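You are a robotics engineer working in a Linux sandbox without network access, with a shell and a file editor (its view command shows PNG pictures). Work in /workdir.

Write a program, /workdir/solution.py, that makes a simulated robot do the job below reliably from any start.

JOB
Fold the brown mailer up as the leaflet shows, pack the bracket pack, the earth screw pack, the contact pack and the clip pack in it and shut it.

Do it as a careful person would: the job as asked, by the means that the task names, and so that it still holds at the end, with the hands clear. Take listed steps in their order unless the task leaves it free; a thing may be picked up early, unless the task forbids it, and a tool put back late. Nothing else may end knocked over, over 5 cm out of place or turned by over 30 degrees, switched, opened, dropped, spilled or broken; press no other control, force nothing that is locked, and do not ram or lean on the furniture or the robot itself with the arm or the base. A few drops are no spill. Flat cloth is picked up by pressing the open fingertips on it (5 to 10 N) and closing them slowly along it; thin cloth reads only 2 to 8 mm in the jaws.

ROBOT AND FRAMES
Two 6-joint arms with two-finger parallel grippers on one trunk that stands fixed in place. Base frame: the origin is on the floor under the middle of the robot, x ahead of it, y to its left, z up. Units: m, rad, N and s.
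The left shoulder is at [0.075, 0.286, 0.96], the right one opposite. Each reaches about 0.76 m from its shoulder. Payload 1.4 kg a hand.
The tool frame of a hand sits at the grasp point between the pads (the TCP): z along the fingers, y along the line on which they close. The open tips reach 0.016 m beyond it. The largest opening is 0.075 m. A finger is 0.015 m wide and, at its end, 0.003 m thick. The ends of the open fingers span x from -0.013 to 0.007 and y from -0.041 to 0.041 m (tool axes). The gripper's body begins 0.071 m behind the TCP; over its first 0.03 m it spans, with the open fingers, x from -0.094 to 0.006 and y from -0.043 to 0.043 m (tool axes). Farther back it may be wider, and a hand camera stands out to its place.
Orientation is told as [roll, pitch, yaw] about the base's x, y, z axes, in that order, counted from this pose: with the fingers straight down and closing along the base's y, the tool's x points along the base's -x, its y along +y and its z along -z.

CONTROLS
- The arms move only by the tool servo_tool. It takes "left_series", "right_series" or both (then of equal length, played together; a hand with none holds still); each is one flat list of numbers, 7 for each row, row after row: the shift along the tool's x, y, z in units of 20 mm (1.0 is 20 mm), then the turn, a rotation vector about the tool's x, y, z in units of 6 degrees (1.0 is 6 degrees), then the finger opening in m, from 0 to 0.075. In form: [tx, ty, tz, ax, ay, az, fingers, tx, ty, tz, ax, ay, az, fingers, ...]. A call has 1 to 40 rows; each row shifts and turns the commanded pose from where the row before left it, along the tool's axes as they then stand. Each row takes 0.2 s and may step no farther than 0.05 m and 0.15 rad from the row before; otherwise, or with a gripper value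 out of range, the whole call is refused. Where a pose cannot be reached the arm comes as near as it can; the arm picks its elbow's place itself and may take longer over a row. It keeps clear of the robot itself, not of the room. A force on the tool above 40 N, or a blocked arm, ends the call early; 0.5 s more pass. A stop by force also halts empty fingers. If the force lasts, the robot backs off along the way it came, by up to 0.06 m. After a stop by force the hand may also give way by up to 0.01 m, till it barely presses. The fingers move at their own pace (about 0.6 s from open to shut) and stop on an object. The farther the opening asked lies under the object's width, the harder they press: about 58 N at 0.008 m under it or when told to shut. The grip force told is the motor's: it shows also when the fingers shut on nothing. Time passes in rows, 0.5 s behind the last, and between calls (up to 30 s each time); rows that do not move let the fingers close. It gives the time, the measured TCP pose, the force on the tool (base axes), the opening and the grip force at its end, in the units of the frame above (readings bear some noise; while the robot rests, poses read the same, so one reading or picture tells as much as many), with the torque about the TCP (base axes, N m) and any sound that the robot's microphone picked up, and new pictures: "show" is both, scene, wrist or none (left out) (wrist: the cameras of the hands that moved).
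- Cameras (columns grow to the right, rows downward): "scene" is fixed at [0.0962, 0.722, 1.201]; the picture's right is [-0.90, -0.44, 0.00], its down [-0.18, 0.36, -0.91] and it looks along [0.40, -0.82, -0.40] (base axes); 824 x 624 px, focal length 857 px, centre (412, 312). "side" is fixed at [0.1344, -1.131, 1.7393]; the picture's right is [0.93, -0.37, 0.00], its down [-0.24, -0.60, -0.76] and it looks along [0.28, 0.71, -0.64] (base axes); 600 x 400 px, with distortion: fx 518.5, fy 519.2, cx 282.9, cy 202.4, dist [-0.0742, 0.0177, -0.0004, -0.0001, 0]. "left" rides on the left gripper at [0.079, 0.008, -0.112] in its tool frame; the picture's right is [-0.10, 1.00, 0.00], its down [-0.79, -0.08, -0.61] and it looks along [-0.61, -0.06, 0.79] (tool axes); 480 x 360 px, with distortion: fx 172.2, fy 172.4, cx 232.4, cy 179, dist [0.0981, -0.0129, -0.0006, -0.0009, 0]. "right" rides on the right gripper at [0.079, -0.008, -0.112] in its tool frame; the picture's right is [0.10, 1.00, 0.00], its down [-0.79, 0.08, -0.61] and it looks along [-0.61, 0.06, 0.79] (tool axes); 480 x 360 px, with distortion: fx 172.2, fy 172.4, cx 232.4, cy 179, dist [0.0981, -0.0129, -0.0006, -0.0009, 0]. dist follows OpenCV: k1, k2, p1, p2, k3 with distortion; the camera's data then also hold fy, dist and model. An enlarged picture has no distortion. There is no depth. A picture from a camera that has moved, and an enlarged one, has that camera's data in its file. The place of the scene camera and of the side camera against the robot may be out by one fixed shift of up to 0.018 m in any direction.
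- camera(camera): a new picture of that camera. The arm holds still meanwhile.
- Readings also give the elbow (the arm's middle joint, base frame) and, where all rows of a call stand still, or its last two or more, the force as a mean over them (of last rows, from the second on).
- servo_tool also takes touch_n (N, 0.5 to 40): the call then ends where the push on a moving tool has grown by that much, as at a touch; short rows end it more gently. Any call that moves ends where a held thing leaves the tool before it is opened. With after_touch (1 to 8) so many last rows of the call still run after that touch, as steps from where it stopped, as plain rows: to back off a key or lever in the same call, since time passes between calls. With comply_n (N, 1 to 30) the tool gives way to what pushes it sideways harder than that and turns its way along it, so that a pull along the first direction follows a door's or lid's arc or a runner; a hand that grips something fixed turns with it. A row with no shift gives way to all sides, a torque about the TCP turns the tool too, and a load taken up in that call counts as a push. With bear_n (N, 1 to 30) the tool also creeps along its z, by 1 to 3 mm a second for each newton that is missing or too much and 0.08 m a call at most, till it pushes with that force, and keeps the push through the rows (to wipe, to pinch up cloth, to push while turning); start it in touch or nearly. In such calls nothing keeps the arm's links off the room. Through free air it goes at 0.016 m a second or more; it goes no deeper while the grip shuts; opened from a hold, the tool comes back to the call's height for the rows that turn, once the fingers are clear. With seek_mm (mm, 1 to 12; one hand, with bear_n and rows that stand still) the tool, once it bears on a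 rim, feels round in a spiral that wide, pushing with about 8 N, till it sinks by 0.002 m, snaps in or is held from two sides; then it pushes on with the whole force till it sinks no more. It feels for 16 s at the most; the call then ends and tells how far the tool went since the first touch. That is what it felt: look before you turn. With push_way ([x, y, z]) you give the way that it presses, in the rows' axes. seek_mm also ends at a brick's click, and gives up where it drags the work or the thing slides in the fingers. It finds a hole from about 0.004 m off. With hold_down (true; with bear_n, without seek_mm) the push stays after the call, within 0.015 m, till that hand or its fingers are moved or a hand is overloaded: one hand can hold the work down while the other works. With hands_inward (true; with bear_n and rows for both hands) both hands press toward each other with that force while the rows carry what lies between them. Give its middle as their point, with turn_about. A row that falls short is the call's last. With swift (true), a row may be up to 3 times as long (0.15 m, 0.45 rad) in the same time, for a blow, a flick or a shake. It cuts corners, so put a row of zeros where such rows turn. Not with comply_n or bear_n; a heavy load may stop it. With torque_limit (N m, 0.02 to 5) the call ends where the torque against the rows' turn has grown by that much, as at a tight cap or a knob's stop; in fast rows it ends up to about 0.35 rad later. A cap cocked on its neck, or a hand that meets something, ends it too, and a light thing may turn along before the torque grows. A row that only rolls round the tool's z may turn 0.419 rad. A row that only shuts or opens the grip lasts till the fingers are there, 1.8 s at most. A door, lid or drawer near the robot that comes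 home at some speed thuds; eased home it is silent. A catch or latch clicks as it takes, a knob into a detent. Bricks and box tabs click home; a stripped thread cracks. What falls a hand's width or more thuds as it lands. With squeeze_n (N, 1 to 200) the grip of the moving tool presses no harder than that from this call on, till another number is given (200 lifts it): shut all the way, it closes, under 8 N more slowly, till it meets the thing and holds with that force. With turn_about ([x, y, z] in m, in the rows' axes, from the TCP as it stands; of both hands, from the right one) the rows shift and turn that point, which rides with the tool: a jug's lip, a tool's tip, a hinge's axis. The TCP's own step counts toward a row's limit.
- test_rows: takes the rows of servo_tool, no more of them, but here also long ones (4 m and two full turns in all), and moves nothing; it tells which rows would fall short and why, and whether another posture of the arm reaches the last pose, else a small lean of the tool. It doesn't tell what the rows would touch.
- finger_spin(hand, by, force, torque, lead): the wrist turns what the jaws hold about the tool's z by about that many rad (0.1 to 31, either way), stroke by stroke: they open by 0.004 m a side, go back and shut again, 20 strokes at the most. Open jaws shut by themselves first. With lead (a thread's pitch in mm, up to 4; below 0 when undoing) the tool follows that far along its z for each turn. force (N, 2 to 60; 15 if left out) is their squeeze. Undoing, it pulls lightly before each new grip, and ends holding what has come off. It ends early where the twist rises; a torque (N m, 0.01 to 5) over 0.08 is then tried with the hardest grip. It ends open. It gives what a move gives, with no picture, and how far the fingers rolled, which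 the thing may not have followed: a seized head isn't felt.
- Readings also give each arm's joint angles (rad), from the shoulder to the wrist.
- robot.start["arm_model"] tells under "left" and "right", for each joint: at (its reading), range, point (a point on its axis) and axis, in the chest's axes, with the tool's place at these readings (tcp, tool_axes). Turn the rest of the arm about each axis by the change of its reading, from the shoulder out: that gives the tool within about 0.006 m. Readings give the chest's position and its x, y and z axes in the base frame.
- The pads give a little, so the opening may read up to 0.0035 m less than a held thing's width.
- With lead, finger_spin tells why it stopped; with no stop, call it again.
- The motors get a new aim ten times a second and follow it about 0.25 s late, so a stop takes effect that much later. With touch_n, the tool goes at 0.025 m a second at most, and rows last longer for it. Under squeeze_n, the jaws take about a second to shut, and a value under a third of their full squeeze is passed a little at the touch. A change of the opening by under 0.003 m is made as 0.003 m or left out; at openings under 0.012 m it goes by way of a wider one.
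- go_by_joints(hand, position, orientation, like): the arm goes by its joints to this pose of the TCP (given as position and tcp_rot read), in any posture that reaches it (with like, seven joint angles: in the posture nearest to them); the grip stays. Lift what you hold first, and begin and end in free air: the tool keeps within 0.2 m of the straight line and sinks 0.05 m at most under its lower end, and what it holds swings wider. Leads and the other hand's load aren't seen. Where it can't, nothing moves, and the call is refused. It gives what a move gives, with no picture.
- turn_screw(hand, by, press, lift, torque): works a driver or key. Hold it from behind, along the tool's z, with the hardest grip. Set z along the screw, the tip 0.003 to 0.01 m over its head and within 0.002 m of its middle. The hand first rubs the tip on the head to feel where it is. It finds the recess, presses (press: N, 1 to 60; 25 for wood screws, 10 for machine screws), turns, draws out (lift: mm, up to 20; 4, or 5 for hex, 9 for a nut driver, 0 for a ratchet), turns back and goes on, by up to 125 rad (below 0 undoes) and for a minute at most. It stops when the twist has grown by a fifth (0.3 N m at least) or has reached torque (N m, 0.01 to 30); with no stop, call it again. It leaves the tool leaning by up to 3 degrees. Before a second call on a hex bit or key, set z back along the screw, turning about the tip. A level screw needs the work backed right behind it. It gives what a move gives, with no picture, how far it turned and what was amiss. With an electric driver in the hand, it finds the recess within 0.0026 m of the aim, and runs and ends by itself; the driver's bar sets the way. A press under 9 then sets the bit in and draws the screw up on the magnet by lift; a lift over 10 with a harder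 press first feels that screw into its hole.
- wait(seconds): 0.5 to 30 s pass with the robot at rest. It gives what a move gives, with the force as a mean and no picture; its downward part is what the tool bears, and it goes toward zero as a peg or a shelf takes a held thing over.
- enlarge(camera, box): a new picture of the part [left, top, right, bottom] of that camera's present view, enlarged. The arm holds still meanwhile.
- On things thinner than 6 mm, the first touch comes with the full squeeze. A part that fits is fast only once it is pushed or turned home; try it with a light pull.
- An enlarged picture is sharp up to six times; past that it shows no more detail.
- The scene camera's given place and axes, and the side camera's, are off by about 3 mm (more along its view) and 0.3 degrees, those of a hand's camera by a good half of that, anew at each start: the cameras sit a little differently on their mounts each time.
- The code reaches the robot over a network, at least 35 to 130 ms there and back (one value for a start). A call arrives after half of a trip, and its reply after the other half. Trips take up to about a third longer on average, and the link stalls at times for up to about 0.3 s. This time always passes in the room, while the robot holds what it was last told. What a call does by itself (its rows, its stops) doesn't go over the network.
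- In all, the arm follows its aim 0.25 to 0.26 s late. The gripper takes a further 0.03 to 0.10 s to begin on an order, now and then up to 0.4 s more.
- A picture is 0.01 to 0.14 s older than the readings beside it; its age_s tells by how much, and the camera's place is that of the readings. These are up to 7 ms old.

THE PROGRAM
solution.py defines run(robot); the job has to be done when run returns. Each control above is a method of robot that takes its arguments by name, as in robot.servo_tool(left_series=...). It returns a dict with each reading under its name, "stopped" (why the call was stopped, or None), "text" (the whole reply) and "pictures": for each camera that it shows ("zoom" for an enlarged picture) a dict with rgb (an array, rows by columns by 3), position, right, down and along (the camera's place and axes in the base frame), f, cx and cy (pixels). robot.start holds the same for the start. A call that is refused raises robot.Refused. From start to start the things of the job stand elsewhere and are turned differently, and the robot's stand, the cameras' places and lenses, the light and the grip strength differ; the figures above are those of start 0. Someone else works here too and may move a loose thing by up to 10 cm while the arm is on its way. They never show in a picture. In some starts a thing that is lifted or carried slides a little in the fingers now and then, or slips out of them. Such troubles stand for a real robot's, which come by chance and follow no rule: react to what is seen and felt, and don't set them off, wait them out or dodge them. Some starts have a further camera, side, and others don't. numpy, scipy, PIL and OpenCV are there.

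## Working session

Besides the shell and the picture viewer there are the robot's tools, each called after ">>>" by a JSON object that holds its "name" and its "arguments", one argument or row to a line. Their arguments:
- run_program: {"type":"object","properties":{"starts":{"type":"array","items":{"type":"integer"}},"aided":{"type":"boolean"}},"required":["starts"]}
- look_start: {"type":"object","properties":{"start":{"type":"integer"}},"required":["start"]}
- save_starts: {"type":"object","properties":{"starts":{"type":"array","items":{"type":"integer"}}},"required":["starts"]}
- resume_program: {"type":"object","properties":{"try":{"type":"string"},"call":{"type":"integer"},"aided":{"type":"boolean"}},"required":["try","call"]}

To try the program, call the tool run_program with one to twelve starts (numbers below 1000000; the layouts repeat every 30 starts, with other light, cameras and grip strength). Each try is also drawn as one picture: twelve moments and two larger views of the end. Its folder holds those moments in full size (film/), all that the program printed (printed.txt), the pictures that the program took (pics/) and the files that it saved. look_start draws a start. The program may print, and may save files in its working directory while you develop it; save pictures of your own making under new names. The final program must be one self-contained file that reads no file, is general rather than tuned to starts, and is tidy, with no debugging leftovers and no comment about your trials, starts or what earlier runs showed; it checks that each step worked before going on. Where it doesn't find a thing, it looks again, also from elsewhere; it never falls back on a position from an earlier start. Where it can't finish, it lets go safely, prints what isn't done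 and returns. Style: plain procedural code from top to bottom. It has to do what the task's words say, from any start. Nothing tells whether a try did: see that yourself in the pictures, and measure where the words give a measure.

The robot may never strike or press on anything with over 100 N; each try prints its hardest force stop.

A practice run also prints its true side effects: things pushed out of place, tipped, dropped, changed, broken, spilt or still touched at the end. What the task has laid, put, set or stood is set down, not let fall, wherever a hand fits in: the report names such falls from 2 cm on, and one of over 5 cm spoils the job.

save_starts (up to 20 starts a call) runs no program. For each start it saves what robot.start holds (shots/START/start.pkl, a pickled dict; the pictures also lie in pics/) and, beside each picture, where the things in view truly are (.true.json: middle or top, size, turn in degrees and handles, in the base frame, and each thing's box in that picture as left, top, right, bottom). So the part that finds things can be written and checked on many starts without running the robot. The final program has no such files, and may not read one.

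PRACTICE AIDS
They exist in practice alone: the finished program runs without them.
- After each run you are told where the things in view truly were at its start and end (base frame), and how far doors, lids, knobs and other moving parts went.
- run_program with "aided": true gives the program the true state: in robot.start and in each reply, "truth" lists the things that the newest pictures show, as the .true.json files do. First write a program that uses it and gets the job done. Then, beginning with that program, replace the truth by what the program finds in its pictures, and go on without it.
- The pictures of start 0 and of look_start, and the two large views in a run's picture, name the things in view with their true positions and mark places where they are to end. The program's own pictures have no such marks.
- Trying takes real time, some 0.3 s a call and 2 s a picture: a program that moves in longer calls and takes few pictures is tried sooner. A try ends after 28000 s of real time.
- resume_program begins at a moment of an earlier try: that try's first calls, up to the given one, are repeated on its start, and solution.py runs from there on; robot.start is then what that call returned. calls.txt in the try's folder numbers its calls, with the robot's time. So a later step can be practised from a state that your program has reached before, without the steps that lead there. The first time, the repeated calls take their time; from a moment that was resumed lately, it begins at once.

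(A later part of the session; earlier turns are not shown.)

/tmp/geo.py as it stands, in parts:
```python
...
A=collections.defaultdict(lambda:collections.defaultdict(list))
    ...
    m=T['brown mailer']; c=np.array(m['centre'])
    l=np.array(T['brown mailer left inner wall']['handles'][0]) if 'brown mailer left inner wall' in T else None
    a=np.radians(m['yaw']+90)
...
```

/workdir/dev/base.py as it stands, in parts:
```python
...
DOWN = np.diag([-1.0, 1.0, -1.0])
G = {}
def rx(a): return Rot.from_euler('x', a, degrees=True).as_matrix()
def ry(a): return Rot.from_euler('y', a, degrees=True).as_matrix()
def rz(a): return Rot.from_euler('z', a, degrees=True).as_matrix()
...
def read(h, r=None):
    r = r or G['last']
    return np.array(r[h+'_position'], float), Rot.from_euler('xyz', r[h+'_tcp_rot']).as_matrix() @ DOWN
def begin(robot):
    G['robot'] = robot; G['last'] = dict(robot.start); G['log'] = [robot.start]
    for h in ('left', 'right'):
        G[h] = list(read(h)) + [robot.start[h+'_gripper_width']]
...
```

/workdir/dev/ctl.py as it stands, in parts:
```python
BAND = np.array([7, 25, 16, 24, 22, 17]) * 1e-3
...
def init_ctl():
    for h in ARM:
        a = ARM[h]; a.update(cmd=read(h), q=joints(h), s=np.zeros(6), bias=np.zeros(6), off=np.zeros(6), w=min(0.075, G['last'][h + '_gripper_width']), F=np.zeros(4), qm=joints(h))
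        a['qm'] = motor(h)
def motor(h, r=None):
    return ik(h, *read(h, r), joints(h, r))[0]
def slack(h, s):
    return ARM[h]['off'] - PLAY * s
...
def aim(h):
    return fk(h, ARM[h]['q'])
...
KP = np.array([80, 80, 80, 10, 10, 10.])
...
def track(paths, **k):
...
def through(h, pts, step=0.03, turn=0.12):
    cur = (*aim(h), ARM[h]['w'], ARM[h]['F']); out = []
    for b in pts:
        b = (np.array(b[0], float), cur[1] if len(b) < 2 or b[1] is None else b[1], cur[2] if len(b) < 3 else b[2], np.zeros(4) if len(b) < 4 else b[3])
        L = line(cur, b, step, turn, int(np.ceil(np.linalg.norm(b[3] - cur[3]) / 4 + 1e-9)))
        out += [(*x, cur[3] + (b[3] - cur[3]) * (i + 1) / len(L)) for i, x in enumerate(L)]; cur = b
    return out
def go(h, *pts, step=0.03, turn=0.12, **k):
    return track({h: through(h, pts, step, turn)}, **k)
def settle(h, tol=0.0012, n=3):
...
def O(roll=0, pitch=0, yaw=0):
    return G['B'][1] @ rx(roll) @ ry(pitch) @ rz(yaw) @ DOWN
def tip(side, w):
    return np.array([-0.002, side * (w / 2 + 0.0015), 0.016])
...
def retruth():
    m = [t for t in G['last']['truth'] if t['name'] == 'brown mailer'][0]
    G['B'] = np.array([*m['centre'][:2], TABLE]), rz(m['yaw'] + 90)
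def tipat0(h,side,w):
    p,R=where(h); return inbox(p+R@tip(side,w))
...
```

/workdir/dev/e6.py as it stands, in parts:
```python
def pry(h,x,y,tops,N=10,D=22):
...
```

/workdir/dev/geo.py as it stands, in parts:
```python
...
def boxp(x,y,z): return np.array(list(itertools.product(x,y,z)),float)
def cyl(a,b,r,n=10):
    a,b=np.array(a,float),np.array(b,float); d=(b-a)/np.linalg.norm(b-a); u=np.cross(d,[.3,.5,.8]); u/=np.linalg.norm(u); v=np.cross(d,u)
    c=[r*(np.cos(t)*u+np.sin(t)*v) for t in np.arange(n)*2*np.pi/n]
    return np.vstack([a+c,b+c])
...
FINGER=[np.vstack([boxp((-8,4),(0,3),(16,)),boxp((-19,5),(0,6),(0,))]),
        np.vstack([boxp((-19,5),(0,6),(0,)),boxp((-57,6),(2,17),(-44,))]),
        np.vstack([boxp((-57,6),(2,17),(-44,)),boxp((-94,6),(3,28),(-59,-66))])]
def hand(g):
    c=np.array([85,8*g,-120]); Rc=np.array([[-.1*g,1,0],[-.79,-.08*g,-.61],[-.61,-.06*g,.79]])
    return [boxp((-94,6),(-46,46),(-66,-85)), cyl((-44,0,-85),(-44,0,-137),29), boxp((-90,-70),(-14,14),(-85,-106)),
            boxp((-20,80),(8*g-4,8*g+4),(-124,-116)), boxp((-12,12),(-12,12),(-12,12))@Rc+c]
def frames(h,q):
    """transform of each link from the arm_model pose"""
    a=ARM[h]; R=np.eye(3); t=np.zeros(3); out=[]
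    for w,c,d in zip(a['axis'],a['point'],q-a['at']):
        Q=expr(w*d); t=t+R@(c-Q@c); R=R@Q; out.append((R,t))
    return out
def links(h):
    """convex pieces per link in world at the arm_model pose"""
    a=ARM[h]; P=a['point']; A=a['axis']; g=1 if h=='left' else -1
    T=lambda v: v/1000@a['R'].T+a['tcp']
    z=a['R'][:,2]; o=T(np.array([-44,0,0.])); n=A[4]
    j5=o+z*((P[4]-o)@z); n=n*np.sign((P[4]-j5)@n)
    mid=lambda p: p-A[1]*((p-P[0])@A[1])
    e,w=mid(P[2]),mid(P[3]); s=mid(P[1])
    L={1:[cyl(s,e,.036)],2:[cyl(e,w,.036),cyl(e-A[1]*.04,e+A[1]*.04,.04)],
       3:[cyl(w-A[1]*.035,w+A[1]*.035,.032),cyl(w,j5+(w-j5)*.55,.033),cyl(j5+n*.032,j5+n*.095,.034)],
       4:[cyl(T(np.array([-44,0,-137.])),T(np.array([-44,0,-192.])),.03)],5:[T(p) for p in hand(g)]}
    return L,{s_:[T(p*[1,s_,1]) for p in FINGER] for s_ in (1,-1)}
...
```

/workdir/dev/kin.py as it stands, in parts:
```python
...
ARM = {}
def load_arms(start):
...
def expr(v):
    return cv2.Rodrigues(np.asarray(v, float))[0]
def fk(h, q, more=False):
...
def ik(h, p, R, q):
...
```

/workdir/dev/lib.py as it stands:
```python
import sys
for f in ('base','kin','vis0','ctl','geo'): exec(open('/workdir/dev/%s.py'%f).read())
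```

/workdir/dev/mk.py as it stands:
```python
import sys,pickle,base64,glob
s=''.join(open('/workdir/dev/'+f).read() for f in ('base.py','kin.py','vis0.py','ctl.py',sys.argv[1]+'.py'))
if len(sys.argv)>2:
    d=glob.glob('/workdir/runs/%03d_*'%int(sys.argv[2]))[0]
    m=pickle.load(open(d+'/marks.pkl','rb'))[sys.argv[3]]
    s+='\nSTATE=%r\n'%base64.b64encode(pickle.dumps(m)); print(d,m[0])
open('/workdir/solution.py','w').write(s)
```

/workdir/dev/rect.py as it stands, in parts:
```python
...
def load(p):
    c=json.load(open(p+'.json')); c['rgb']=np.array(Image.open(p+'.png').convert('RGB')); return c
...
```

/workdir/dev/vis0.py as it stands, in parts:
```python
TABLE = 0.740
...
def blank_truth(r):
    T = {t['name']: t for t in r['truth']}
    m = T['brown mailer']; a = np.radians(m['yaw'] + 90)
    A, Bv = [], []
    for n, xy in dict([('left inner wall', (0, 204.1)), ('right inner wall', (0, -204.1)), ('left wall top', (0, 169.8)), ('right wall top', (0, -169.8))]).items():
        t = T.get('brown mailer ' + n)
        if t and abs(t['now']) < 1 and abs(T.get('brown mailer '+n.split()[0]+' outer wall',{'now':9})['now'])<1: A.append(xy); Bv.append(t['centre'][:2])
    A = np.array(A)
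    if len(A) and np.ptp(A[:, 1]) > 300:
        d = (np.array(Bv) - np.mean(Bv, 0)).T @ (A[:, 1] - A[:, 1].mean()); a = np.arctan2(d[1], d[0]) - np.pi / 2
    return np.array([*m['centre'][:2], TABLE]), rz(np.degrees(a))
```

View /tmp/l.png

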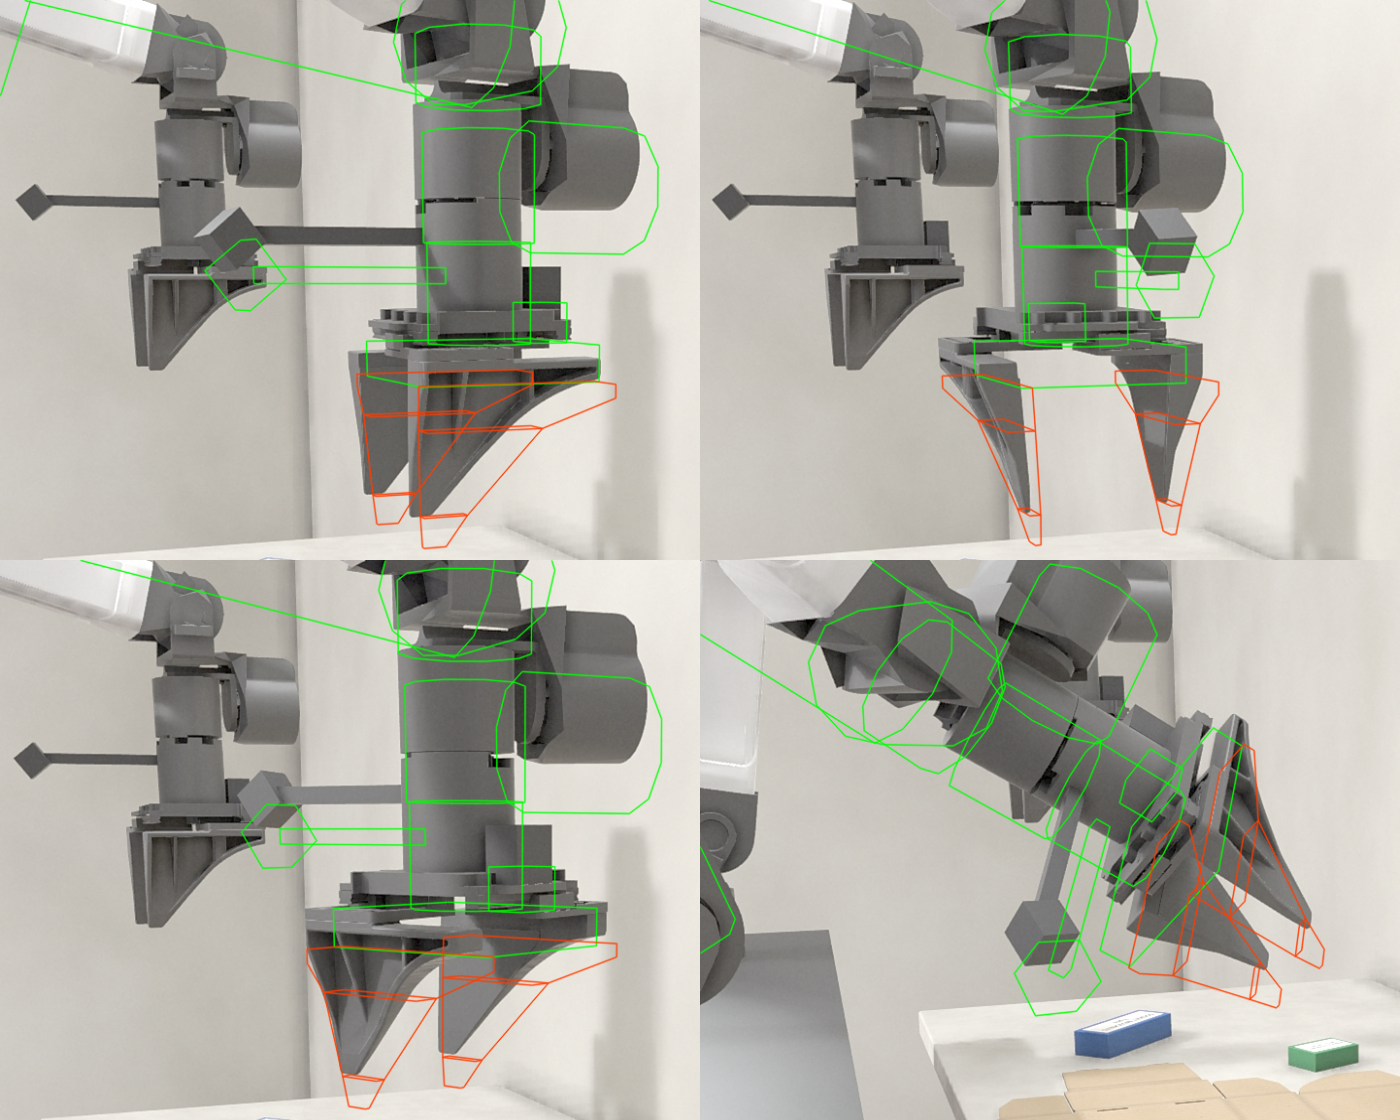

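```bash
cd /workdir/dev; python - <<'EOF'
s=open('geo.py').read()
s=s.replace("boxp((-57,6),(2,17),(-44,))","boxp((-57,6),(2,17),(-47,))").replace("(-59,-66))","(-63,-70))")
s=s.replace("[85,8*g,-120]","[86,8*g,-123]").replace("(-66,-85)), cyl((-44,0,-85)","(-71,-91)), cyl((-44,0,-91)").replace("(-85,-106)","(-91,-111)").replace("(-124,-116)","(-127,-119)")
s=s.replace("j5+n*.032,j5+n*.095,.034","j5+n*.030-z*.005,j5+n*.090-z*.005,.034").replace("-192.","-198.")
open('geo.py','w').write(s)
EOF
cat > osim.py <<'EOF'
# offline physics stand-in for the robot (dev only); exec after lib.py
import mujoco, copy
START0=pickle.load(open('/workdir/shots/20/start.pkl','rb'))
def rect(x0,x1,y0,y1): return [(x0,y0),(x1,y0),(x1,y1),(x0,y1)]
def panels():
    Pn={'base':(None,None,None,0,rect(-61.5,61.5,-103.2,103.2)),
        'front wall':('base',(-61.5,0),(0,1,0),200,rect(-124.6,-63,-100,100)),
        'back wall':('base',(61.5,0),(0,-1,0),200,rect(63,124.6,-100,100)),
        'lid':('back wall',(124.6,0),(0,-1,0),185,rect(126,244.2,-92.3,92.3)),
        'tuck flap':('lid',(244.2,0),(0,-1,0),174,[(245.5,-87),(282,-87),(301,-76),(304,-65),(304,65),(301,76),(282,87),(245.5,87)])}
    for n,g in (('left',1),('right',-1)):
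        m=lambda L,sx=1:[(sx*x,g*y) for x,y in L]
        ear=[(65.5,101),(122.5,101),(121,134),(106.5,156.8),(69,156.8),(65.5,153)]
        Pn[n+' front ear']=('front wall',(0,g*100),(g,0,0),57,m(ear,-1)); Pn[n+' back ear']=('back wall',(0,g*100),(g,0,0),57,m(ear))
        Pn[n+' outer wall']=('base',(0,g*103.2),(g,0,0),127,m(rect(-63.5,63.5,104.5,166.3)))
        Pn[n+' wall top']=(n+' outer wall',(0,g*166.3),(g,0,0),119,m(rect(-59.5,59.5,166.3,173)))
        Pn[n+' inner wall']=(n+' wall top',(0,g*173),(g,0,0),119,m([(-59.5,173),(59.5,173),(56,233.5),(-56,233.5)]))
        Pn[n+' lid wing']=('lid',(0,g*92.2),(g,0,0),111,m([(127,93),(131,106),(141,120),(158,133.5),(180,146),(220.5,146),(238.5,93)]))
    return Pn
PANELS=panels()
def model(box=(0.42,0,0),mu=0.8,packs=()):
    meshes=[]; V=lambda a:' '.join('%.5f'%x for x in np.ravel(a))
    def mesh(p,name,cls):
        meshes.append('<mesh name="%s" vertex="%s"/>'%(name,V(p))); return '<geom name="%s" mesh="%s" class="%s"/>'%(name,name,cls)
    arms=''
    for h in ('left','right'):
        a=ARM[h]; L,F=links(h); prev=np.zeros(3); s=''
        for k in range(6):
            c=a['point'][k]
            s+='<body name="%s%d" pos="%s" gravcomp="1"><inertial pos="0 0 0" mass="%g" diaginertia=".002 .002 .002"/><joint name="%s%d" axis="%s" armature="%g" damping="%g" frictionloss="%g" solimpfriction=".99 .999 .001" solreffriction=".005 1"/>'%(h,k,V(c-prev),[.1,1.,1.,.5,.4,.6][k],h,k,V(a['axis'][k]),.03 if k<3 else .005,6 if k<3 else 1.0,KP[k]*BAND[k]); prev=c
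            for i,p in enumerate(L.get(k,[])): s+=mesh(p-c,'%s.l%d.%d'%(h[0],k,i),'arm')
        for sd,ps in F.items():
            s+='<body name="%sf%d" gravcomp="1"><inertial pos="0 0 0" mass=".05" diaginertia="1e-4 1e-4 1e-4"/><joint name="%sf%d" type="slide" axis="%s" armature="1" damping="60" range="0 .0375" solreflimit=".005 1"/>'%(h,sd,h,sd,V(sd*a['R'][:,1]))
            for i,p in enumerate(ps): s+=mesh(p-prev,'%s.f%+d.%d'%(h[0],sd,i),'arm')
            s+='</body>'
        arms+=s+'</body>'*6
    def panel(n,o):
        par,c,ax,L,poly=PANELS[n]; c=np.array([*(c or (0,0)),0])/1000
        s='<body name="%s" pos="%s">'%(n,V(c-o))
        s+='<joint name="%s" axis="%s" range="-1.5 3.1" armature="2e-5" damping="%g" frictionloss="%g" stiffness="1"/>'%(n,V(ax),L*2e-5,L*2.5e-5) if par else '<freejoint/>'
        s+=mesh(np.array([(x,y,z) for x,y in poly for z in (-1.45,1.45)])/1000-c,n,'card')
        return s+''.join(panel(k,c) for k in PANELS if PANELS[k][0]==n)+'</body>'
    b=panel('base',np.zeros(3))
    b=b.replace('<body name="base" pos="0.00000 0.00000 0.00000">','<body name="base" pos="%g %g .7415" euler="0 0 %g">'%(box[0],box[1],np.radians(box[2])))
    pk=''.join('<body name="%s" pos="%s" euler="0 0 %g"><freejoint/><geom name="%s" type="box" size="%s" class="card" density="500"/></body>'%(n,V([x,y,.74+sz[2]/2000]),np.radians(a),n,V(np.array(sz)/2000)) for n,sz,x,y,a in packs)
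    eq=''.join('<joint joint1="%sf1" joint2="%sf-1" solref=".005 1"/>'%(h,h) for h in ARM)
    return mujoco.MjModel.from_xml_string('''<mujoco><compiler angle="radian"/><option timestep=".002" integrator="implicitfast" cone="elliptic" impratio="10"/>
<default><geom solref=".005 1" solimp=".98 .999 .001"/><default class="arm"><geom type="mesh" contype="2" conaffinity="1" friction="%g"/></default><default class="card"><geom type="mesh" contype="1" conaffinity="1" friction=".35" density="170"/></default></default>
<asset>%s</asset><worldbody><geom name="table" type="plane" size="1 1 1" pos="0 0 .74" friction=".35"/><geom name="slab" type="box" size=".125 .45 .03" pos=".025 0 .863" contype="0" conaffinity="0"/>%s%s%s</worldbody><equality>%s</equality></mujoco>'''%(mu,''.join(meshes),arms,b,pk,eq))
class Kin:
    def __init__(s,m):
        s.m=m; s.d=mujoco.MjData(m); nm=[m.geom(i).name for i in range(m.ngeom)]; s.nm=nm
        s.g={h:[i for i,n in enumerate(nm) if n.startswith(h[0]+'.')] for h in ARM}; s.slab=nm.index('slab')
        s.adr={h:m.joint(h+'0').qposadr[0] for h in ARM}; s.cards=[nm.index(n) for n in PANELS]
    def put(s,h,q,w):
        s.d.qpos[s.adr[h]:s.adr[h]+6]=q-ARM[h]['at']; s.d.qpos[s.adr[h]+6:s.adr[h]+8]=w/2
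    def dist(s,A,B,mx=0.08):
        m,d=s.m,s.d; A=np.array(A); B=np.array(B)
        lo=np.linalg.norm(d.geom_xpos[A][:,None]-d.geom_xpos[B],axis=2)-m.geom_rbound[A][:,None]-m.geom_rbound[B]; best=(mx,None,None)
        for k in np.argsort(lo,axis=None):
            i,j=divmod(k,len(B))
            if lo[i,j]>best[0]: break
            x=mujoco.mj_geomDistance(m,d,A[i],B[j],mx,None)
            if x<best[0]: best=(x,s.nm[A[i]],s.nm[B[j]])
        return best
    def gaps(s):
        mujoco.mj_kinematics(s.m,s.d)
        return s.dist(s.g['left'],s.g['right']), min(s.dist([i for i in s.g[h] if '.l1' not in s.nm[i]],[s.slab]) for h in ARM)
EOF
cat > /tmp/c3.py <<'EOF'
exec(open('/workdir/dev/lib.py').read()); exec(open('/workdir/dev/osim.py').read())
import re
log,X=pickle.load(open('/workdir/runs/019_start20/log.pkl','rb'))
load_arms(START0); K=Kin(model()); res={'two':[],'body':[]}
for x in X:
    if x[0]=='pic': continue
    m=re.search(r'\(row (\d+): (the arm would meet[^;]*);',x[3])
    if not m or int(m[1])<3 or ('right hand' in x[3]): continue
    k=int(m[1])-1; o=[]
    if x[0]=='two' and 'other' not in m[2]: continue
    for i in (k-1,k):
        K.put('left',ik('left',*x[1][i][:2],ARM['left']['at'])[0],x[1][i][2])
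        K.put('right',*((ik('right',*x[2][i][:2],ARM['right']['at'])[0],x[2][i][2]) if x[2] else ([-.3,0,1.5,1.5,1.57,0],0)))
        o.append(K.gaps()[x[0]=='body'])
    res[x[0]].append((round(500*(o[0][0]+o[1][0])),o[1][1],o[1][2],x[1][k][2]))
for k,v in res.items():
    print(k,len(v)); D={}
    for d,a,b,w in v: D.setdefault(tuple(sorted([re.sub(r'^[lr]\.|[+-]1','',str(a)),re.sub(r'^[lr]\.|[+-]1','',str(b))])),[]).append(d)
    for a,b in sorted(D.items()): print('  ',a,sorted(b))
EOF
python /tmp/c3.py
```

```text
two 111
   ('f.0', 'f.1') [-1]
   ('f.0', 'f.2') [3]
   ('f.0', 'l5.0') [-18, -11, -9, -8, -6]
   ('f.1', 'f.1') [-27, -21]
   ('f.1', 'f.2') [-24, -22, -14, 0]
   ('f.1', 'l5.0') [-35, -33, -25, -23, -23, -22, -21, -20, -18, -17, -17, -14, -13, -12, -7, -6, -5, 0]
   ('f.1', 'l5.1') [-27, -25]
   ('f.1', 'l5.2') [-2]
   ('f.2', 'f.2') [-21, -1]
   ('f.2', 'l3.2') [-2, -2, -1, 0, 0, 2, 8]
   ('f.2', 'l5.0') [-39, -33, -32, -24, -23, -22, -20, -19, -18, -14, -14, -9, -3]
   ('f.2', 'l5.1') [-27]
   ('f.2', 'l5.2') [-18, 5]
   ('f.2', 'l5.3') [-4, 2]
   ('l2.0', 'l3.0') [4]
   ('l2.0', 'l3.2') [0]
   ('l3.0', 'l3.2') [3]
   ('l3.2', 'l3.2') [-7, -6, -2, -2, -2, -2, -1, 0, 1]
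   ('l3.2', 'l4.0') [-7, -1, 0, 5]
   ('l3.2', 'l5.0') [-9, -7, -6, -3, -3, -1, -1, -1, 7, 19]
   ('l3.2', 'l5.2') [-1]
   ('l3.2', 'l5.4') [-5, -1, 2, 5]
   ('l4.0', 'l5.4') [1]
   ('l5.0', 'l5.0') [-48, -43, -41, -35, -33, -28, -27, -26, -26, -22, -18, -9, -5, -3, 0]
   ('l5.0', 'l5.4') [-20]
   ('l5.1', 'l5.3') [-30]
   ('l5.1', 'l5.4') [-23]
body 65
   ('f.0', 'slab') [0]
   ('f.1', 'slab') [0, 0, 2, 9, 15]
   ('f.2', 'slab') [-2, 0, 0, 1, 2, 3, 5, 6, 8]
   ('l3.0', 'slab') [0]
   ('l3.2', 'slab') [4]
   ('l4.0', 'slab') [-23, -18, -13, -9, -5, -3, -3, 0, 6, 6]
   ('l5.0', 'slab') [-2, 20, 24, 32]
   ('l5.1', 'slab') [-7, 9]
   ('l5.2', 'slab') [0]
   ('l5.3', 'slab') [2, 16]
   ('l5.4', 'slab') [-29, -27, -23, -22, -21, -19, -14, -13, -13, -13, -11, -9, -8, -7, -5, -4, 0, 0, 0, 1, 2, 5, 6, 6, 6, 8, 12, 22, 24]
```

```bash
cd /workdir/dev; cat > /tmp/c4.py <<'EOF'
exec(open('/workdir/dev/lib.py').read()); exec(open('/workdir/dev/osim.py').read())
import re
log,X=pickle.load(open('/workdir/runs/019_start20/log.pkl','rb'))
load_arms(START0); K=Kin(model()); Q=[]
for x in X:
    if x[0]!='body': continue
    m=re.search(r'\(row (\d+): (the arm would meet[^;]*);',x[3])
    if not m or int(m[1])<3: continue
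    k=int(m[1])-1
    Q.append((ik('left',(x[1][k][0]+x[1][k-1][0])/2,x[1][k][1],ARM['left']['at'])[0],x[1][k][2]))
K.put('right',np.array([-.3,0,1.5,1.5,1.57,0]),0); out=[]
for xf in (.13,.14,.15,.16,.17):
  for top in (.87,.88,.89,.90,.91):
    for bot in (.79,.81,.82,.83,.84,.85):
        K.m.geom_size[K.slab]=[.125,.45,(top-bot)/2]; K.m.geom_pos[K.slab]=[xf-.125,0,(top+bot)/2]; d=[]
        for q,w in Q: K.put('left',q,w); mujoco.mj_kinematics(K.m,K.d); d.append(K.dist([i for i in K.g['left'] if '.l1' not in K.nm[i]],[K.slab]))
        v=np.array([x[0] for x in d])*1000; out.append((round(np.mean(np.abs(v-np.median(v))),1),xf,top,bot,round(np.median(v),1),d))
out.sort(key=lambda x:x[0])
for o in out[:6]: print(o[:5])
print(sorted((round(x[0]*1000),x[1]) for x in out[0][5]))
EOF
python /tmp/c4.py
```

```text
(np.float64(4.4), 0.16, 0.87, 0.81, np.float64(-1.7))
(np.float64(4.4), 0.16, 0.88, 0.79, np.float64(-2.2))
(np.float64(4.7), 0.16, 0.87, 0.84, np.float64(0.0))
(np.float64(5.0), 0.16, 0.87, 0.82, np.float64(-1.2))
(np.float64(5.0), 0.16, 0.87, 0.83, np.float64(-0.7))
(np.float64(5.1), 0.16, 0.88, 0.81, np.float64(-2.2))
[(-12, 'l.l5.4'), (-12, 'l.l5.4'), (-10, 'l.l5.4'), (-9, 'l.l4.0'), (-9, 'l.l4.0'), (-8, 'l.f+1.2'), (-7, 'l.f-1.2'), (-7, 'l.l5.0'), (-6, 'l.f-1.2'), (-6, 'l.l5.0'), (-6, 'l.l5.4'), (-5, 'l.f-1.2'), (-5, 'l.f-1.2'), (-5, 'l.l5.0'), (-5, 'l.l5.4'), (-5, 'l.l5.4'), (-4, 'l.f-1.2'), (-4, 'l.f-1.2'), (-4, 'l.l5.0'), (-4, 'l.l5.4'), (-4, 'l.l5.4'), (-4, 'l.l5.4'), (-3, 'l.f-1.2'), (-3, 'l.l5.4'), (-3, 'l.l5.4'), (-2, 'l.f-1.2'), (-2, 'l.f-1.2'), (-2, 'l.l5.0'), (-2, 'l.l5.4'), (-2, 'l.l5.4'), (-2, 'l.l5.4'), (-2, 'l.l5.4'), (-2, 'l.l5.4'), (-1, 'l.f+1.1'), (-1, 'l.l4.0'), (-1, 'l.l5.0'), (-1, 'l.l5.4'), (-1, 'l.l5.4'), (-1, 'l.l5.4'), (0, 'l.f+1.0'),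 (0, 'l.f+1.1'), (0, 'l.f+1.2'), (0, 'l.f+1.2'), (0, 'l.f-1.0'), (0, 'l.f-1.1'), (0, 'l.f-1.1'), (0, 'l.f-1.1'), (0, 'l.l5.0'), (0, 'l.l5.2'), (0, 'l.l5.4'), (0, 'l.l5.4'), (1, 'l.f+1.0'), (1, 'l.f+1.1'), (1, 'l.f-1.1'), (1, 'l.l5.4'), (3, 'l.l5.0'), (3, 'l.l5.0'), (6, 'l.l4.0'), (10, 'l.l5.4'), (10, 'l.l5.4'), (15, 'l.f+1.1'), (15, 'l.f-1.2'), (18, 'l.l5.4'), (23, 'l.f+1.2'), (25, 'l.f+1.1')]
```

```bash
cd /workdir/dev
sed -i 's/size=".125 .45 .03" pos=".025 0 .863"/size=".125 .45 .03" pos=".035 0 .85"/' osim.py; cat >> osim.py <<'EOF'
class Sim:
    def __init__(s,box=(0.42,0,0),mu=0.8,packs=(),keep=0.55,stiff=1.0,off=None,folds=None):
        load_arms(START0); s.m=m=model(box,mu,packs); s.d=d=mujoco.MjData(m); s.K=Kin(m); s.keep=keep
        s.hn=[n for n in PANELS if PANELS[n][0]]; s.j=np.array([m.joint(n).id for n in s.hn]); s.qa=m.jnt_qposadr[s.j]
        s.ty=np.array([PANELS[n][3] for n in s.hn])*1e-3*stiff; s.top=np.zeros(len(s.j)); s.rest=np.zeros(len(s.j))
        s.off=off or {h:np.zeros(6) for h in ARM}; s.packs=[p[0] for p in packs]
        s.q={h:ARM[h]['at'].copy() for h in ARM}; s.aim={h:s.q[h].copy() for h in ARM}; s.cmd={h:fk(h,s.q[h]) for h in ARM}
        s.w={h:.075 for h in ARM}; s.wa=dict(s.w); s.sq={h:58. for h in ARM}
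        s.adr=s.K.adr; s.dof={h:m.joint(h+'0').dofadr[0] for h in ARM}
        for h in ARM: d.qpos[s.adr[h]+6:s.adr[h]+8]=.0375; d.qpos[s.adr[h]:s.adr[h]+6]=s.off[h]
        for n,a in (folds or {}).items():
            i=s.hn.index(n); s.rest[i]=d.qpos[s.qa[i]]=np.radians(a); s.top[i]=np.radians(a/keep+9.5)
        s.touch={}; s.warn={}; s.frames=[]; s.peak=np.zeros(len(s.j)); s.crease(); mujoco.mj_forward(m,d)
        s.start=dict(s.reply(),arm_model=START0['arm_model']); s.start['chest position']=START0['chest position']
    def crease(s):
        th=s.d.qpos[s.qa]; y=np.radians(9.5); s.top=np.maximum(s.top,np.abs(th)); rng=y+(1-s.keep)*np.maximum(s.top-y,0)
        s.rest=np.clip(s.rest,th-rng,th+np.minimum(rng,np.radians(28))); s.peak=np.maximum(s.peak,th)
        s.m.qpos_spring[s.qa]=s.rest; s.m.jnt_stiffness[s.j]=s.ty*(1+.25*np.exp(-np.maximum(s.top-y,0)/.3))/rng
    def read(s,h): return s.d.qpos[s.adr[h]:s.adr[h]+6]+ARM[h]['at']-s.off[h]
    def run(s,T,q1=None):
        m,d=s.m,s.d; n=int(round(T/.004)); q0=dict(s.q)
        for i in range(n):
            for h in ARM:
                if q1 and h in q1: s.q[h]=q0[h]+(q1[h]-q0[h])*(i+1)/n
                s.aim[h]+=(s.q[h]-s.aim[h])*.035; k=s.dof[h]
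                d.qfrc_applied[k:k+6]=KP*(s.aim[h]-s.read(h))
                w=2*d.qpos[s.adr[h]+6]; s.wa[h]+=np.clip(s.w[h]-(.008 if s.w[h]==0 else 0)-s.wa[h],-5e-4,5e-4)
                d.qfrc_applied[k+6:k+8]=np.clip((s.wa[h]-w)*7000,-s.sq[h],40)
            s.crease(); mujoco.mj_step(m,d,2)
            if i%10==0:
                f=np.zeros(6); tot={}
                for c in range(d.ncon):
                    a,b=(s.K.nm[g] for g in d.contact.geom[c])
                    if a[1]=='.' or b[1]=='.' or (a in s.packs)!=(b in s.packs) and 'table' not in (a,b):
                        mujoco.mj_contactForce(m,d,c,f); k=tuple(sorted((a,b),key=lambda x:x[1]!='.')); tot[k]=tot.get(k,0)+f[0]
                for k,v in tot.items():
                    if v>.15: s.touch[k]=max(s.touch.get(k,0),v)
    def reply(s,**k):
        r=dict(stopped=None,text='',pictures={},t=s.d.time,**k)
        for h in ARM:
            q=s.read(h); p,R=fk(h,q); J=fk(h,q,True)[2]
            r[h+'_position']=list(p); r[h+'_tcp_rot']=list(Rot.from_matrix(R@DOWN).as_euler('xyz')); r[h+'_joint angles']=list(np.insert(q,2,0))
            r[h+'_gripper_width']=max(0,2*s.d.qpos[s.adr[h]+6]); r[h+'_contact_force']=list(np.round(-np.linalg.lstsq(J.T,KP*(s.aim[h]-q),rcond=None)[0][:3],1))
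        b=s.d.body('base'); R=b.xmat.reshape(3,3)
        r['truth']=[dict(name='brown mailer',centre=np.round(b.xpos,4).tolist(),yaw=round(float(np.degrees(np.arctan2(R[1,0],R[0,0]))-90),1),tilt=round(float(np.degrees(np.arccos(min(1,R[2,2])))),1))]
        r['truth']+=[dict(name='brown mailer '+n,now=float(np.degrees(s.d.qpos[a])),centre=s.d.body(n).xipos.tolist()) for n,a in zip(s.hn,s.qa)]
        for n in s.packs: R=s.d.body(n).xmat.reshape(3,3); r['truth'].append(dict(name=n,centre=np.round(s.d.body(n).xpos,4).tolist(),yaw=float(np.degrees(np.arctan2(R[1,0],R[0,0])))))
        return r
    def servo_tool(s,left_series=None,right_series=None,squeeze_n=None,**k):
        rows={h:np.reshape(x,(-1,7)) for h,x in (('left',left_series),('right',right_series)) if x is not None}
        for h in rows:
            if squeeze_n: s.sq[h]=min(58,squeeze_n)
        for i in range(len(next(iter(rows.values())))):
            q1={}
            for h,x in rows.items():
                p,R=s.cmd[h]; s.cmd[h]=(p+R@x[i,:3]*.02,R@expr(x[i,3:6]*np.radians(6))); s.w[h]=x[i,6]
                q1[h],e=ik(h,*s.cmd[h],s.q[h])
                if e>1e-3: s.warn['reach '+h]=max(s.warn.get('reach '+h,0),round(e*1000))
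            s.run(.2,q1)
            for h in ARM: s.K.put(h,s.read(h)+s.off[h],2*s.d.qpos[s.adr[h]+6])
            for x,a,b in s.K.gaps():
                if x<.015 and x!=0: s.warn[a+'/'+b]=min(s.warn.get(a+'/'+b,99),round(x*1000))
        s.run(.56); return s.reply()
    def wait(s,seconds): s.run(min(seconds,1)); return s.reply()
    def camera(s,**k): return s.reply()
    enlarge=camera
    def news(s):
        t=' '.join('%s>%s:%.0f'%(a,''.join(w[0] for w in b.split()) if ' ' in b else b,v) for (a,b),v in sorted(s.touch.items())); w=dict(s.warn); s.touch={}; s.warn={}
        return t+(' WARN %s'%w if w else '')
    def snap(s,tag=''):
        m,d=s.m,s.d; P=[]
        for i,n in enumerate(s.K.nm):
            if n=='table': continue
            if m.geom_type[i]==7: k=m.geom_dataid[i]; v=m.mesh_vert[m.mesh_vertadr[k]:m.mesh_vertadr[k]+m.mesh_vertnum[k]]
            else: v=boxp(*[(-x,x) for x in m.geom_size[i]])
            P.append((n,v@d.geom_xmat[i].reshape(3,3).T+d.geom_xpos[i]))
        s.frames.append((tag,P))
    def film(s,views=((200,35),),cols=4,S=330,span=.5,c=None):
        ims=[]
        for tag,P in s.frames:
          for az,el in views:
            a,e=np.radians([az,el]); f=np.array([np.cos(e)*np.cos(a),np.cos(e)*np.sin(a),np.sin(e)]); r=np.array([-np.sin(a),np.cos(a),0]); u=np.cross(f,r)
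            im=np.full((S,S,3),240,np.uint8); o=np.array(c if c is not None else dict(P)['base'].mean(0)+[0,0,.08])
            for n,v in sorted(P,key=lambda x:x[1].mean(0)@f if x[0]!='base' else -9):
                if n=='slab' or '.l1' in n: continue
                H=(cv2.convexHull(np.float32(np.c_[(v-o)@r,-(v-o)@u]*S/span+S/2))*8).astype(np.int32); ov=im.copy()
                col=(200,120,120) if n[:2]=='l.' else (120,170,120) if n[:2]=='r.' else (110,170,215) if n in PANELS else (90,90,230)
                cv2.fillConvexPoly(ov,H,col,cv2.LINE_AA,3); im=cv2.addWeighted(ov,.6,im,.4,0); cv2.polylines(im,[H],True,(30,30,30),1,cv2.LINE_AA,3)
            cv2.putText(im,str(tag),(3,14),0,.5,(0,0,200),1); ims.append(im)
        ims+=[ims[0]*0]*(-len(ims)%cols)
        cv2.imwrite('/tmp/l.png',np.vstack([np.hstack(ims[i:i+cols]) for i in range(0,len(ims),cols)]))
def osetup(**k):
    S=Sim(**k); G.clear(); begin(S); init_ctl(); retruth(); G['sim']=S
    track({h:through(h,[([0.33,g*0.3,0.95],DOWN,0.075)]) for h,g in (('left',1),('right',-1))})
    return S
_show=show
def show(tag,h,side=0):
    _show(tag,h,side); n=G['sim'].news()
    if n: print('        ',n)
    G['sim'].snap(tag)
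EOF
cat > /tmp/o1.py <<'EOF'
exec(open('/workdir/dev/lib.py').read()); exec(open('/workdir/dev/osim.py').read())
s=open('/workdir/dev/e6.py').read(); exec(s[:s.index('def run')])
import time; t=time.time()
S=osetup(box=(.391,.021,-3))
pry('left',0,162,(10,20,30,40,50)); print(time.time()-t,S.d.time)
S.film(((180,10),))
EOF
python /tmp/o1.py
```

```text
squeeze l tip [ -0.3 166.4   2.5] F [np.float64(1.6), np.float64(0.4), np.float64(20.6)] w69.6 lwto=0.8 | [0.3909, 0.0218, 0.7414] -93.1 t0.0
         l.f+1.0>liw:12 l.f+1.0>table:16 l.f-1.0>low:14
10 l tip [ -0.6 166.5   2.9] F [np.float64(-12.9), np.float64(6.4), np.float64(24.9)] w67.2 liwa=6.7 lwto=7.1 | [0.3909, 0.0217, 0.7414] -93.1 t0.0
         l.f+1.0>liw:12 l.f+1.0>table:7 l.f-1.0>low:24
20 l tip [ -0.6 168.3   3.1] F [np.float64(-12.7), np.float64(8.0), np.float64(24.7)] w65.0 liwa=8.6 lwto=15.3 | [0.391, 0.0216, 0.7414] -93.0 t0.0
         l.f+1.0>liw:14 l.f-1.0>low:24
30 l tip [ -0.7 170.2   3.2] F [np.float64(-12.3), np.float64(9.8), np.float64(24.5)] w62.7 liwa=9.4 lwto=23.5 | [0.3912, 0.0215, 0.7414] -93.0 t0.0
         l.f+1.0>liw:16 l.f-1.0>low:19 l.f-1.0>lwt:19
40 l tip [ -0.8 174.6   4.2] F [np.float64(-12.3), np.float64(12.0), np.float64(24.2)] w58.0 liwa=33.0 lwto=9.9 | [0.3912, 0.0217, 0.7415] -92.9 t0.0
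         l.f+1.0>liw:18 l.f-1.0>lwt:21
50 l tip [ -0.9 176.2   4.5] F [np.float64(-14.1), np.float64(15.6), np.float64(24.6)] w56.0 liwa=44.3 lwto=7.1 | [0.3911, 0.0216, 0.7414] -93.0 t0.0
         l.f+1.0>liw:21 l.f-1.0>liw:15 l.f-1.0>lwt:12
open l tip [ -0.9 175.    3.4] F [np.float64(-8.6), np.float64(10.1), np.float64(24.5)] w73.7 liwa=19.8 lowa=-1.7 lwto=1.4 | [0.3904, 0.0213, 0.7424] -93.2 t0.3
         l.f+1.0>liw:19 l.f-1.0>liw:19 l.f-1.0>lwt:28
off l tip [  0.1 166.5  69.8] F [np.float64(14.0), np.float64(-4.6), np.float64(-0.6)] w75.0 liwa=19.2 lwto=7.9 | [0.3907, 0.0165, 0.7414] -92.9 t0.0
         l.f-1.0>lwt:24
2.211538791656494 19.52000000000006
```

View /tmp/l.png

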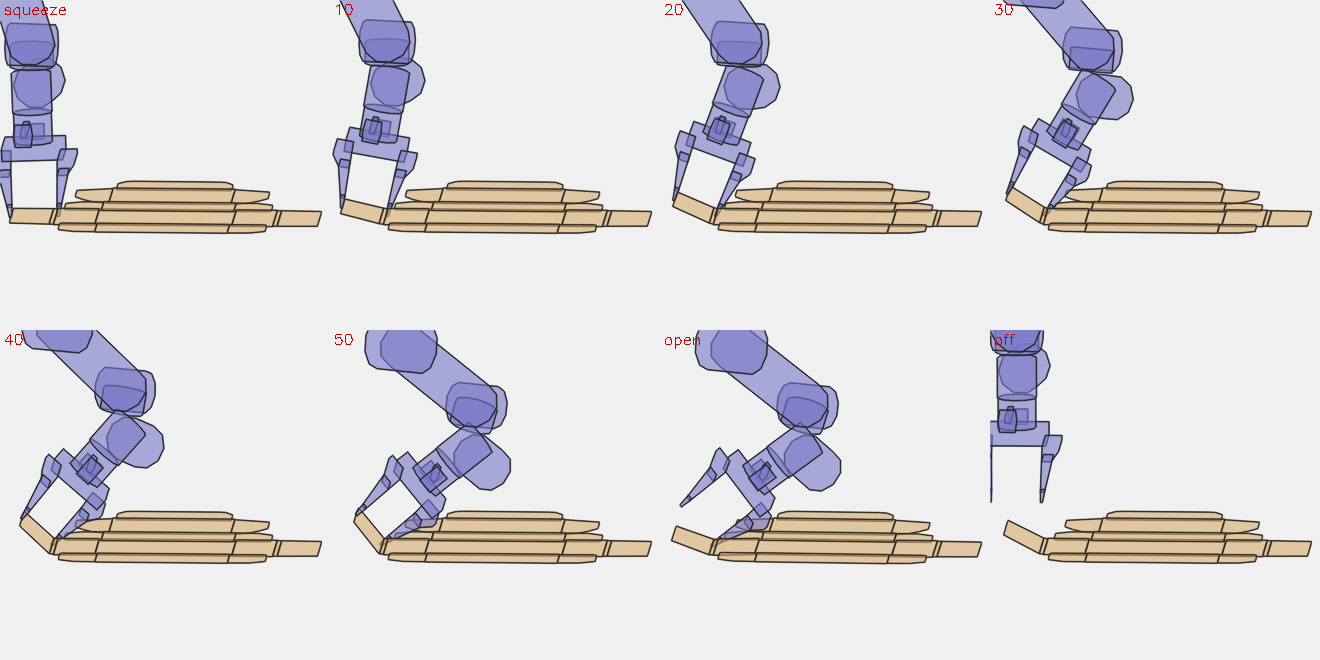

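```bash
cd /workdir/dev; cat > mv.py <<'EOF'
SIDE = {'left': 1, 'right': -1}
def other(h): return 'left' if h == 'right' else 'right'
def spot(h, xyz, turn, w=0.0, finger=0, push=(0, 0, 0)):
    g = SIDE[h]; m = np.array([1, g, 1])
    R = O(g * turn[0], turn[1], g * turn[2]) if len(np.shape(turn)) == 1 else turn
    low = 0.006 * abs(R[2, 0]) + 0.0015 * abs(R[2, 1])
    t = tip(g * finger, w)
    return P(*(m * xyz)) + [0, 0, low] - R @ t, R, w, np.r_[G['B'][1] @ (m * push), t[1]]
def press(h, xy, turn, w=0.0, force=22, above=70):
    go(h, spot(h, (*xy, above), turn, w), spot(h, (*xy, 12), turn, w)); settle(h, 0.002)
    go(h, spot(h, (*xy, 1), turn, w), step=0.004)
    ARM[h]['q'] = motor(h) + slack(h, ARM[h]['s'])
    go(h, (*aim(h), w, np.array([0, 0, -force, 0])))
def let_go(h, back=0.06, up=0.0):
    p, R = aim(h); w = ARM[h]['w']
    go(h, (p, R, w), (p + [0, 0, 0.012], R, w), (p - back * R[:, 2] + [0, 0, 0.012 + up], R, w))
def pry(h, xy, turn, outer, rolls, squeeze=12, down=26):
    w = 0.075; R0 = spot(h, (0, 0, 0), turn)[1]
    axis = np.cross(SIDE[h] * outer * R0[:, 1], [0, 0, 1])
    def rolled(a, z, w, f=0): return spot(h, (*xy, z), expr(axis * np.radians(a)) @ R0, w, -outer, (0, 0, -f))
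    go(h, rolled(-3, 60, w), rolled(-3, 12, w)); settle(h)
    go(h, rolled(-3, 3, w), step=0.003)
    p, R, _, F = rolled(-3, 3, w, 16); F[3] *= 0.5
    go(h, (p, R, w, F))
    go(h, *[(p, R, 0, F)] * 5, squeeze_n=squeeze); show('squeeze', h, -outer * SIDE[h])
    w2 = G['last'][h + '_gripper_width']
    xy = tipat0(h, -outer * SIDE[h], w2)[:2] * [1, SIDE[h]]
    for a in rolls:
        p, R, _, F = rolled(a, 3, w2, down)
        go(h, (p, R, 0, F), turn=0.04); show(a, h, -outer * SIDE[h])
        if G['last'][h + '_gripper_width'] < w2 - 0.014: break
    go(h, rolled(a, 3, w2 + 0.008), rolled(a, 15, w), rolled(a / 2, 60, w), squeeze_n=200); show('pried', h)
def arc(hinge, sign, angle, r, out=3):
    a = np.radians(angle)
    return hinge + sign * (r * np.cos(a) + out * np.sin(a)), 1.5 + r * np.sin(a) - out * np.cos(a)
EOF
sed -i "s/('base','kin','vis0','ctl','geo')/('base','kin','vis0','ctl','geo','mv')/" lib.py; sed -i "s/'ctl.py',sys.argv/'ctl.py','mv.py',sys.argv/" mk.py
sed -i "s/list(np.round(-np.linalg.lstsq(J.T,KP\*(s.aim\[h\]-q),rcond=None)\[0\]\[:3\],1))/''/" osim.py
cat > /tmp/r1.py <<'EOF'
exec(open('/workdir/dev/lib.py').read()); exec(open('/workdir/dev/osim.py').read())
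load_arms(START0); K=Kin(model())
def ok(h,s):
    q,e=ik(h,s[0],s[1],ARM[h]['at']); lo,hi=ARM[h]['range'].T
    K.put(h,q,s[2]); K.put(other(h),np.array([.8*SIDE[h],0,1.5,1.5,1.57,0]),0)
    return '%3.0f/%.2f/%.2f/%2.0f'%(e*1000,q[2],np.min(np.minimum(q-lo,hi-q)[3:]),K.gaps()[1][0]*1000)
for xb in (.38,.41,.44):
    G['B']=np.array([xb,0,TABLE]),np.eye(3)
    for pitch in (-20,-30,-40,-48):
        print(xb,'wing',pitch,[ok('left',spot('left',(195,82,3),(r,pitch,0),.07,-1)) for r in (0,15,30,45)])
    for lean in (0,-20,-35):
        print(xb,'front',lean,[ok('left',spot('left',(-55,60,3),ry(r)@rx(lean)@rz(-90)@DOWN,.07,1)) for r in (0,15,30,45)])
    for lean in (0,-25):
        print(xb,'under',lean,[ok('left',spot('left',(-130,60,3),(lean,r,-90),.04,-1)) for r in (-15,-25,-35,-45)])
EOF
python /tmp/r1.py
```

```text
0.38 wing -20 ['  0/0.97/0.82/80', '  0/0.57/0.51/80', ' 24/0.47/0.34/80', ' 59/0.41/0.17/80']
0.38 wing -30 ['  0/1.34/1.19/80', '  0/1.12/0.97/80', '  0/0.78/0.69/80', ' 15/0.48/0.42/80']
0.38 wing -40 ['  0/1.60/1.28/80', '  0/1.44/1.04/80', '  0/1.23/0.81/80', '  0/0.95/0.58/80']
0.38 wing -48 ['  0/1.76/1.23/80', '  0/1.64/1.00/80', '  0/1.48/0.78/80', '  0/1.30/0.57/80']
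0.38 front 0 ['  0/1.92/0.95/65', '  0/1.66/0.64/80', '  0/1.34/0.29/80', ' 45/0.87/0.00/80']
0.38 front -20 ['  0/2.23/1.28/65', '  0/1.97/0.97/80', '  0/1.66/0.60/80', '  0/1.28/0.18/80']
0.38 front -35 ['  0/2.43/1.06/65', '  0/2.17/0.89/80', '  0/1.88/0.76/80', '  0/1.53/0.41/80']
0.38 under 0 ['  0/2.15/1.20/39', '  0/2.24/1.14/ 0', '  0/2.31/0.97/-13', '  0/2.36/0.78/-34']
0.38 under -25 ['  0/2.56/1.32/39', '  0/2.66/1.14/19', '  0/2.72/0.97/-8', '  0/2.74/0.83/-27']
0.41 wing -20 ['  0/0.54/0.61/80', ' 18/0.49/0.49/80', ' 48/0.43/0.35/80', ' 80/0.40/0.20/80']
0.41 wing -30 ['  0/1.11/1.08/80', '  0/0.84/0.84/80', '  6/0.51/0.59/80', ' 36/0.43/0.43/80']
0.41 wing -40 ['  0/1.42/1.30/80', '  0/1.25/1.06/80', '  0/1.01/0.82/80', '  0/0.64/0.59/80']
0.41 wing -48 ['  0/1.60/1.25/80', '  0/1.47/1.02/80', '  0/1.31/0.80/80', '  0/1.12/0.59/80']
0.41 front 0 ['  0/1.81/0.91/80', '  0/1.53/0.57/80', '  0/1.15/0.19/80', '119/0.27/0.00/80']
0.41 front -20 ['  0/2.12/1.22/80', '  0/1.84/0.89/80', '  0/1.49/0.49/80', '  0/1.04/0.04/80']
0.41 front -35 ['  0/2.31/1.04/80', '  0/2.03/0.89/80', '  0/1.71/0.72/80', '  0/1.33/0.28/80']
0.41 under 0 ['  0/2.08/1.18/69', '  0/2.19/1.16/ 0', '  0/2.28/0.99/ 0', '  0/2.34/0.81/-19']
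0.41 under -25 ['  0/2.47/1.36/69', '  0/2.59/1.15/45', '  0/2.66/0.96/ 0', '  0/2.70/0.78/-15']
0.44 wing -20 [' 19/0.52/0.63/80', ' 44/0.45/0.49/80', ' 72/0.41/0.36/80', '102/0.38/0.23/80']
0.44 wing -30 ['  0/0.80/0.93/80', '  4/0.03/0.44/80', ' 29/0.44/0.57/80', ' 58/0.40/0.46/80']
0.44 wing -40 ['  0/1.21/1.31/80', '  0/1.01/1.07/80', '  0/0.70/0.83/80', ' 12/0.47/0.61/80']
0.44 wing -48 ['  0/1.42/1.26/80', '  0/1.28/1.04/80', '  0/1.10/0.82/80', '  0/0.87/0.61/80']
0.44 front 0 ['  0/1.70/0.85/80', '  0/1.37/0.49/80', '  0/0.90/0.05/80', '161/0.43/0.08/80']
0.44 front -20 ['  0/2.01/1.16/80', '  0/1.69/0.80/80', '  0/1.30/0.38/80', ' 55/0.66/0.00/80']
0.44 front -35 ['  0/2.18/1.02/80', '  0/1.89/0.88/80', '  0/1.54/0.61/80', '  0/1.09/0.13/80']
0.44 under 0 ['  0/2.00/1.16/80', '  0/2.12/1.18/71', '  0/2.23/1.02/ 0', '  0/2.31/0.85/ 3']
0.44 under -25 ['  0/2.38/1.31/80', '  0/2.50/1.19/71', '  0/2.60/0.97/39', '  0/2.65/0.76/ 0']
```

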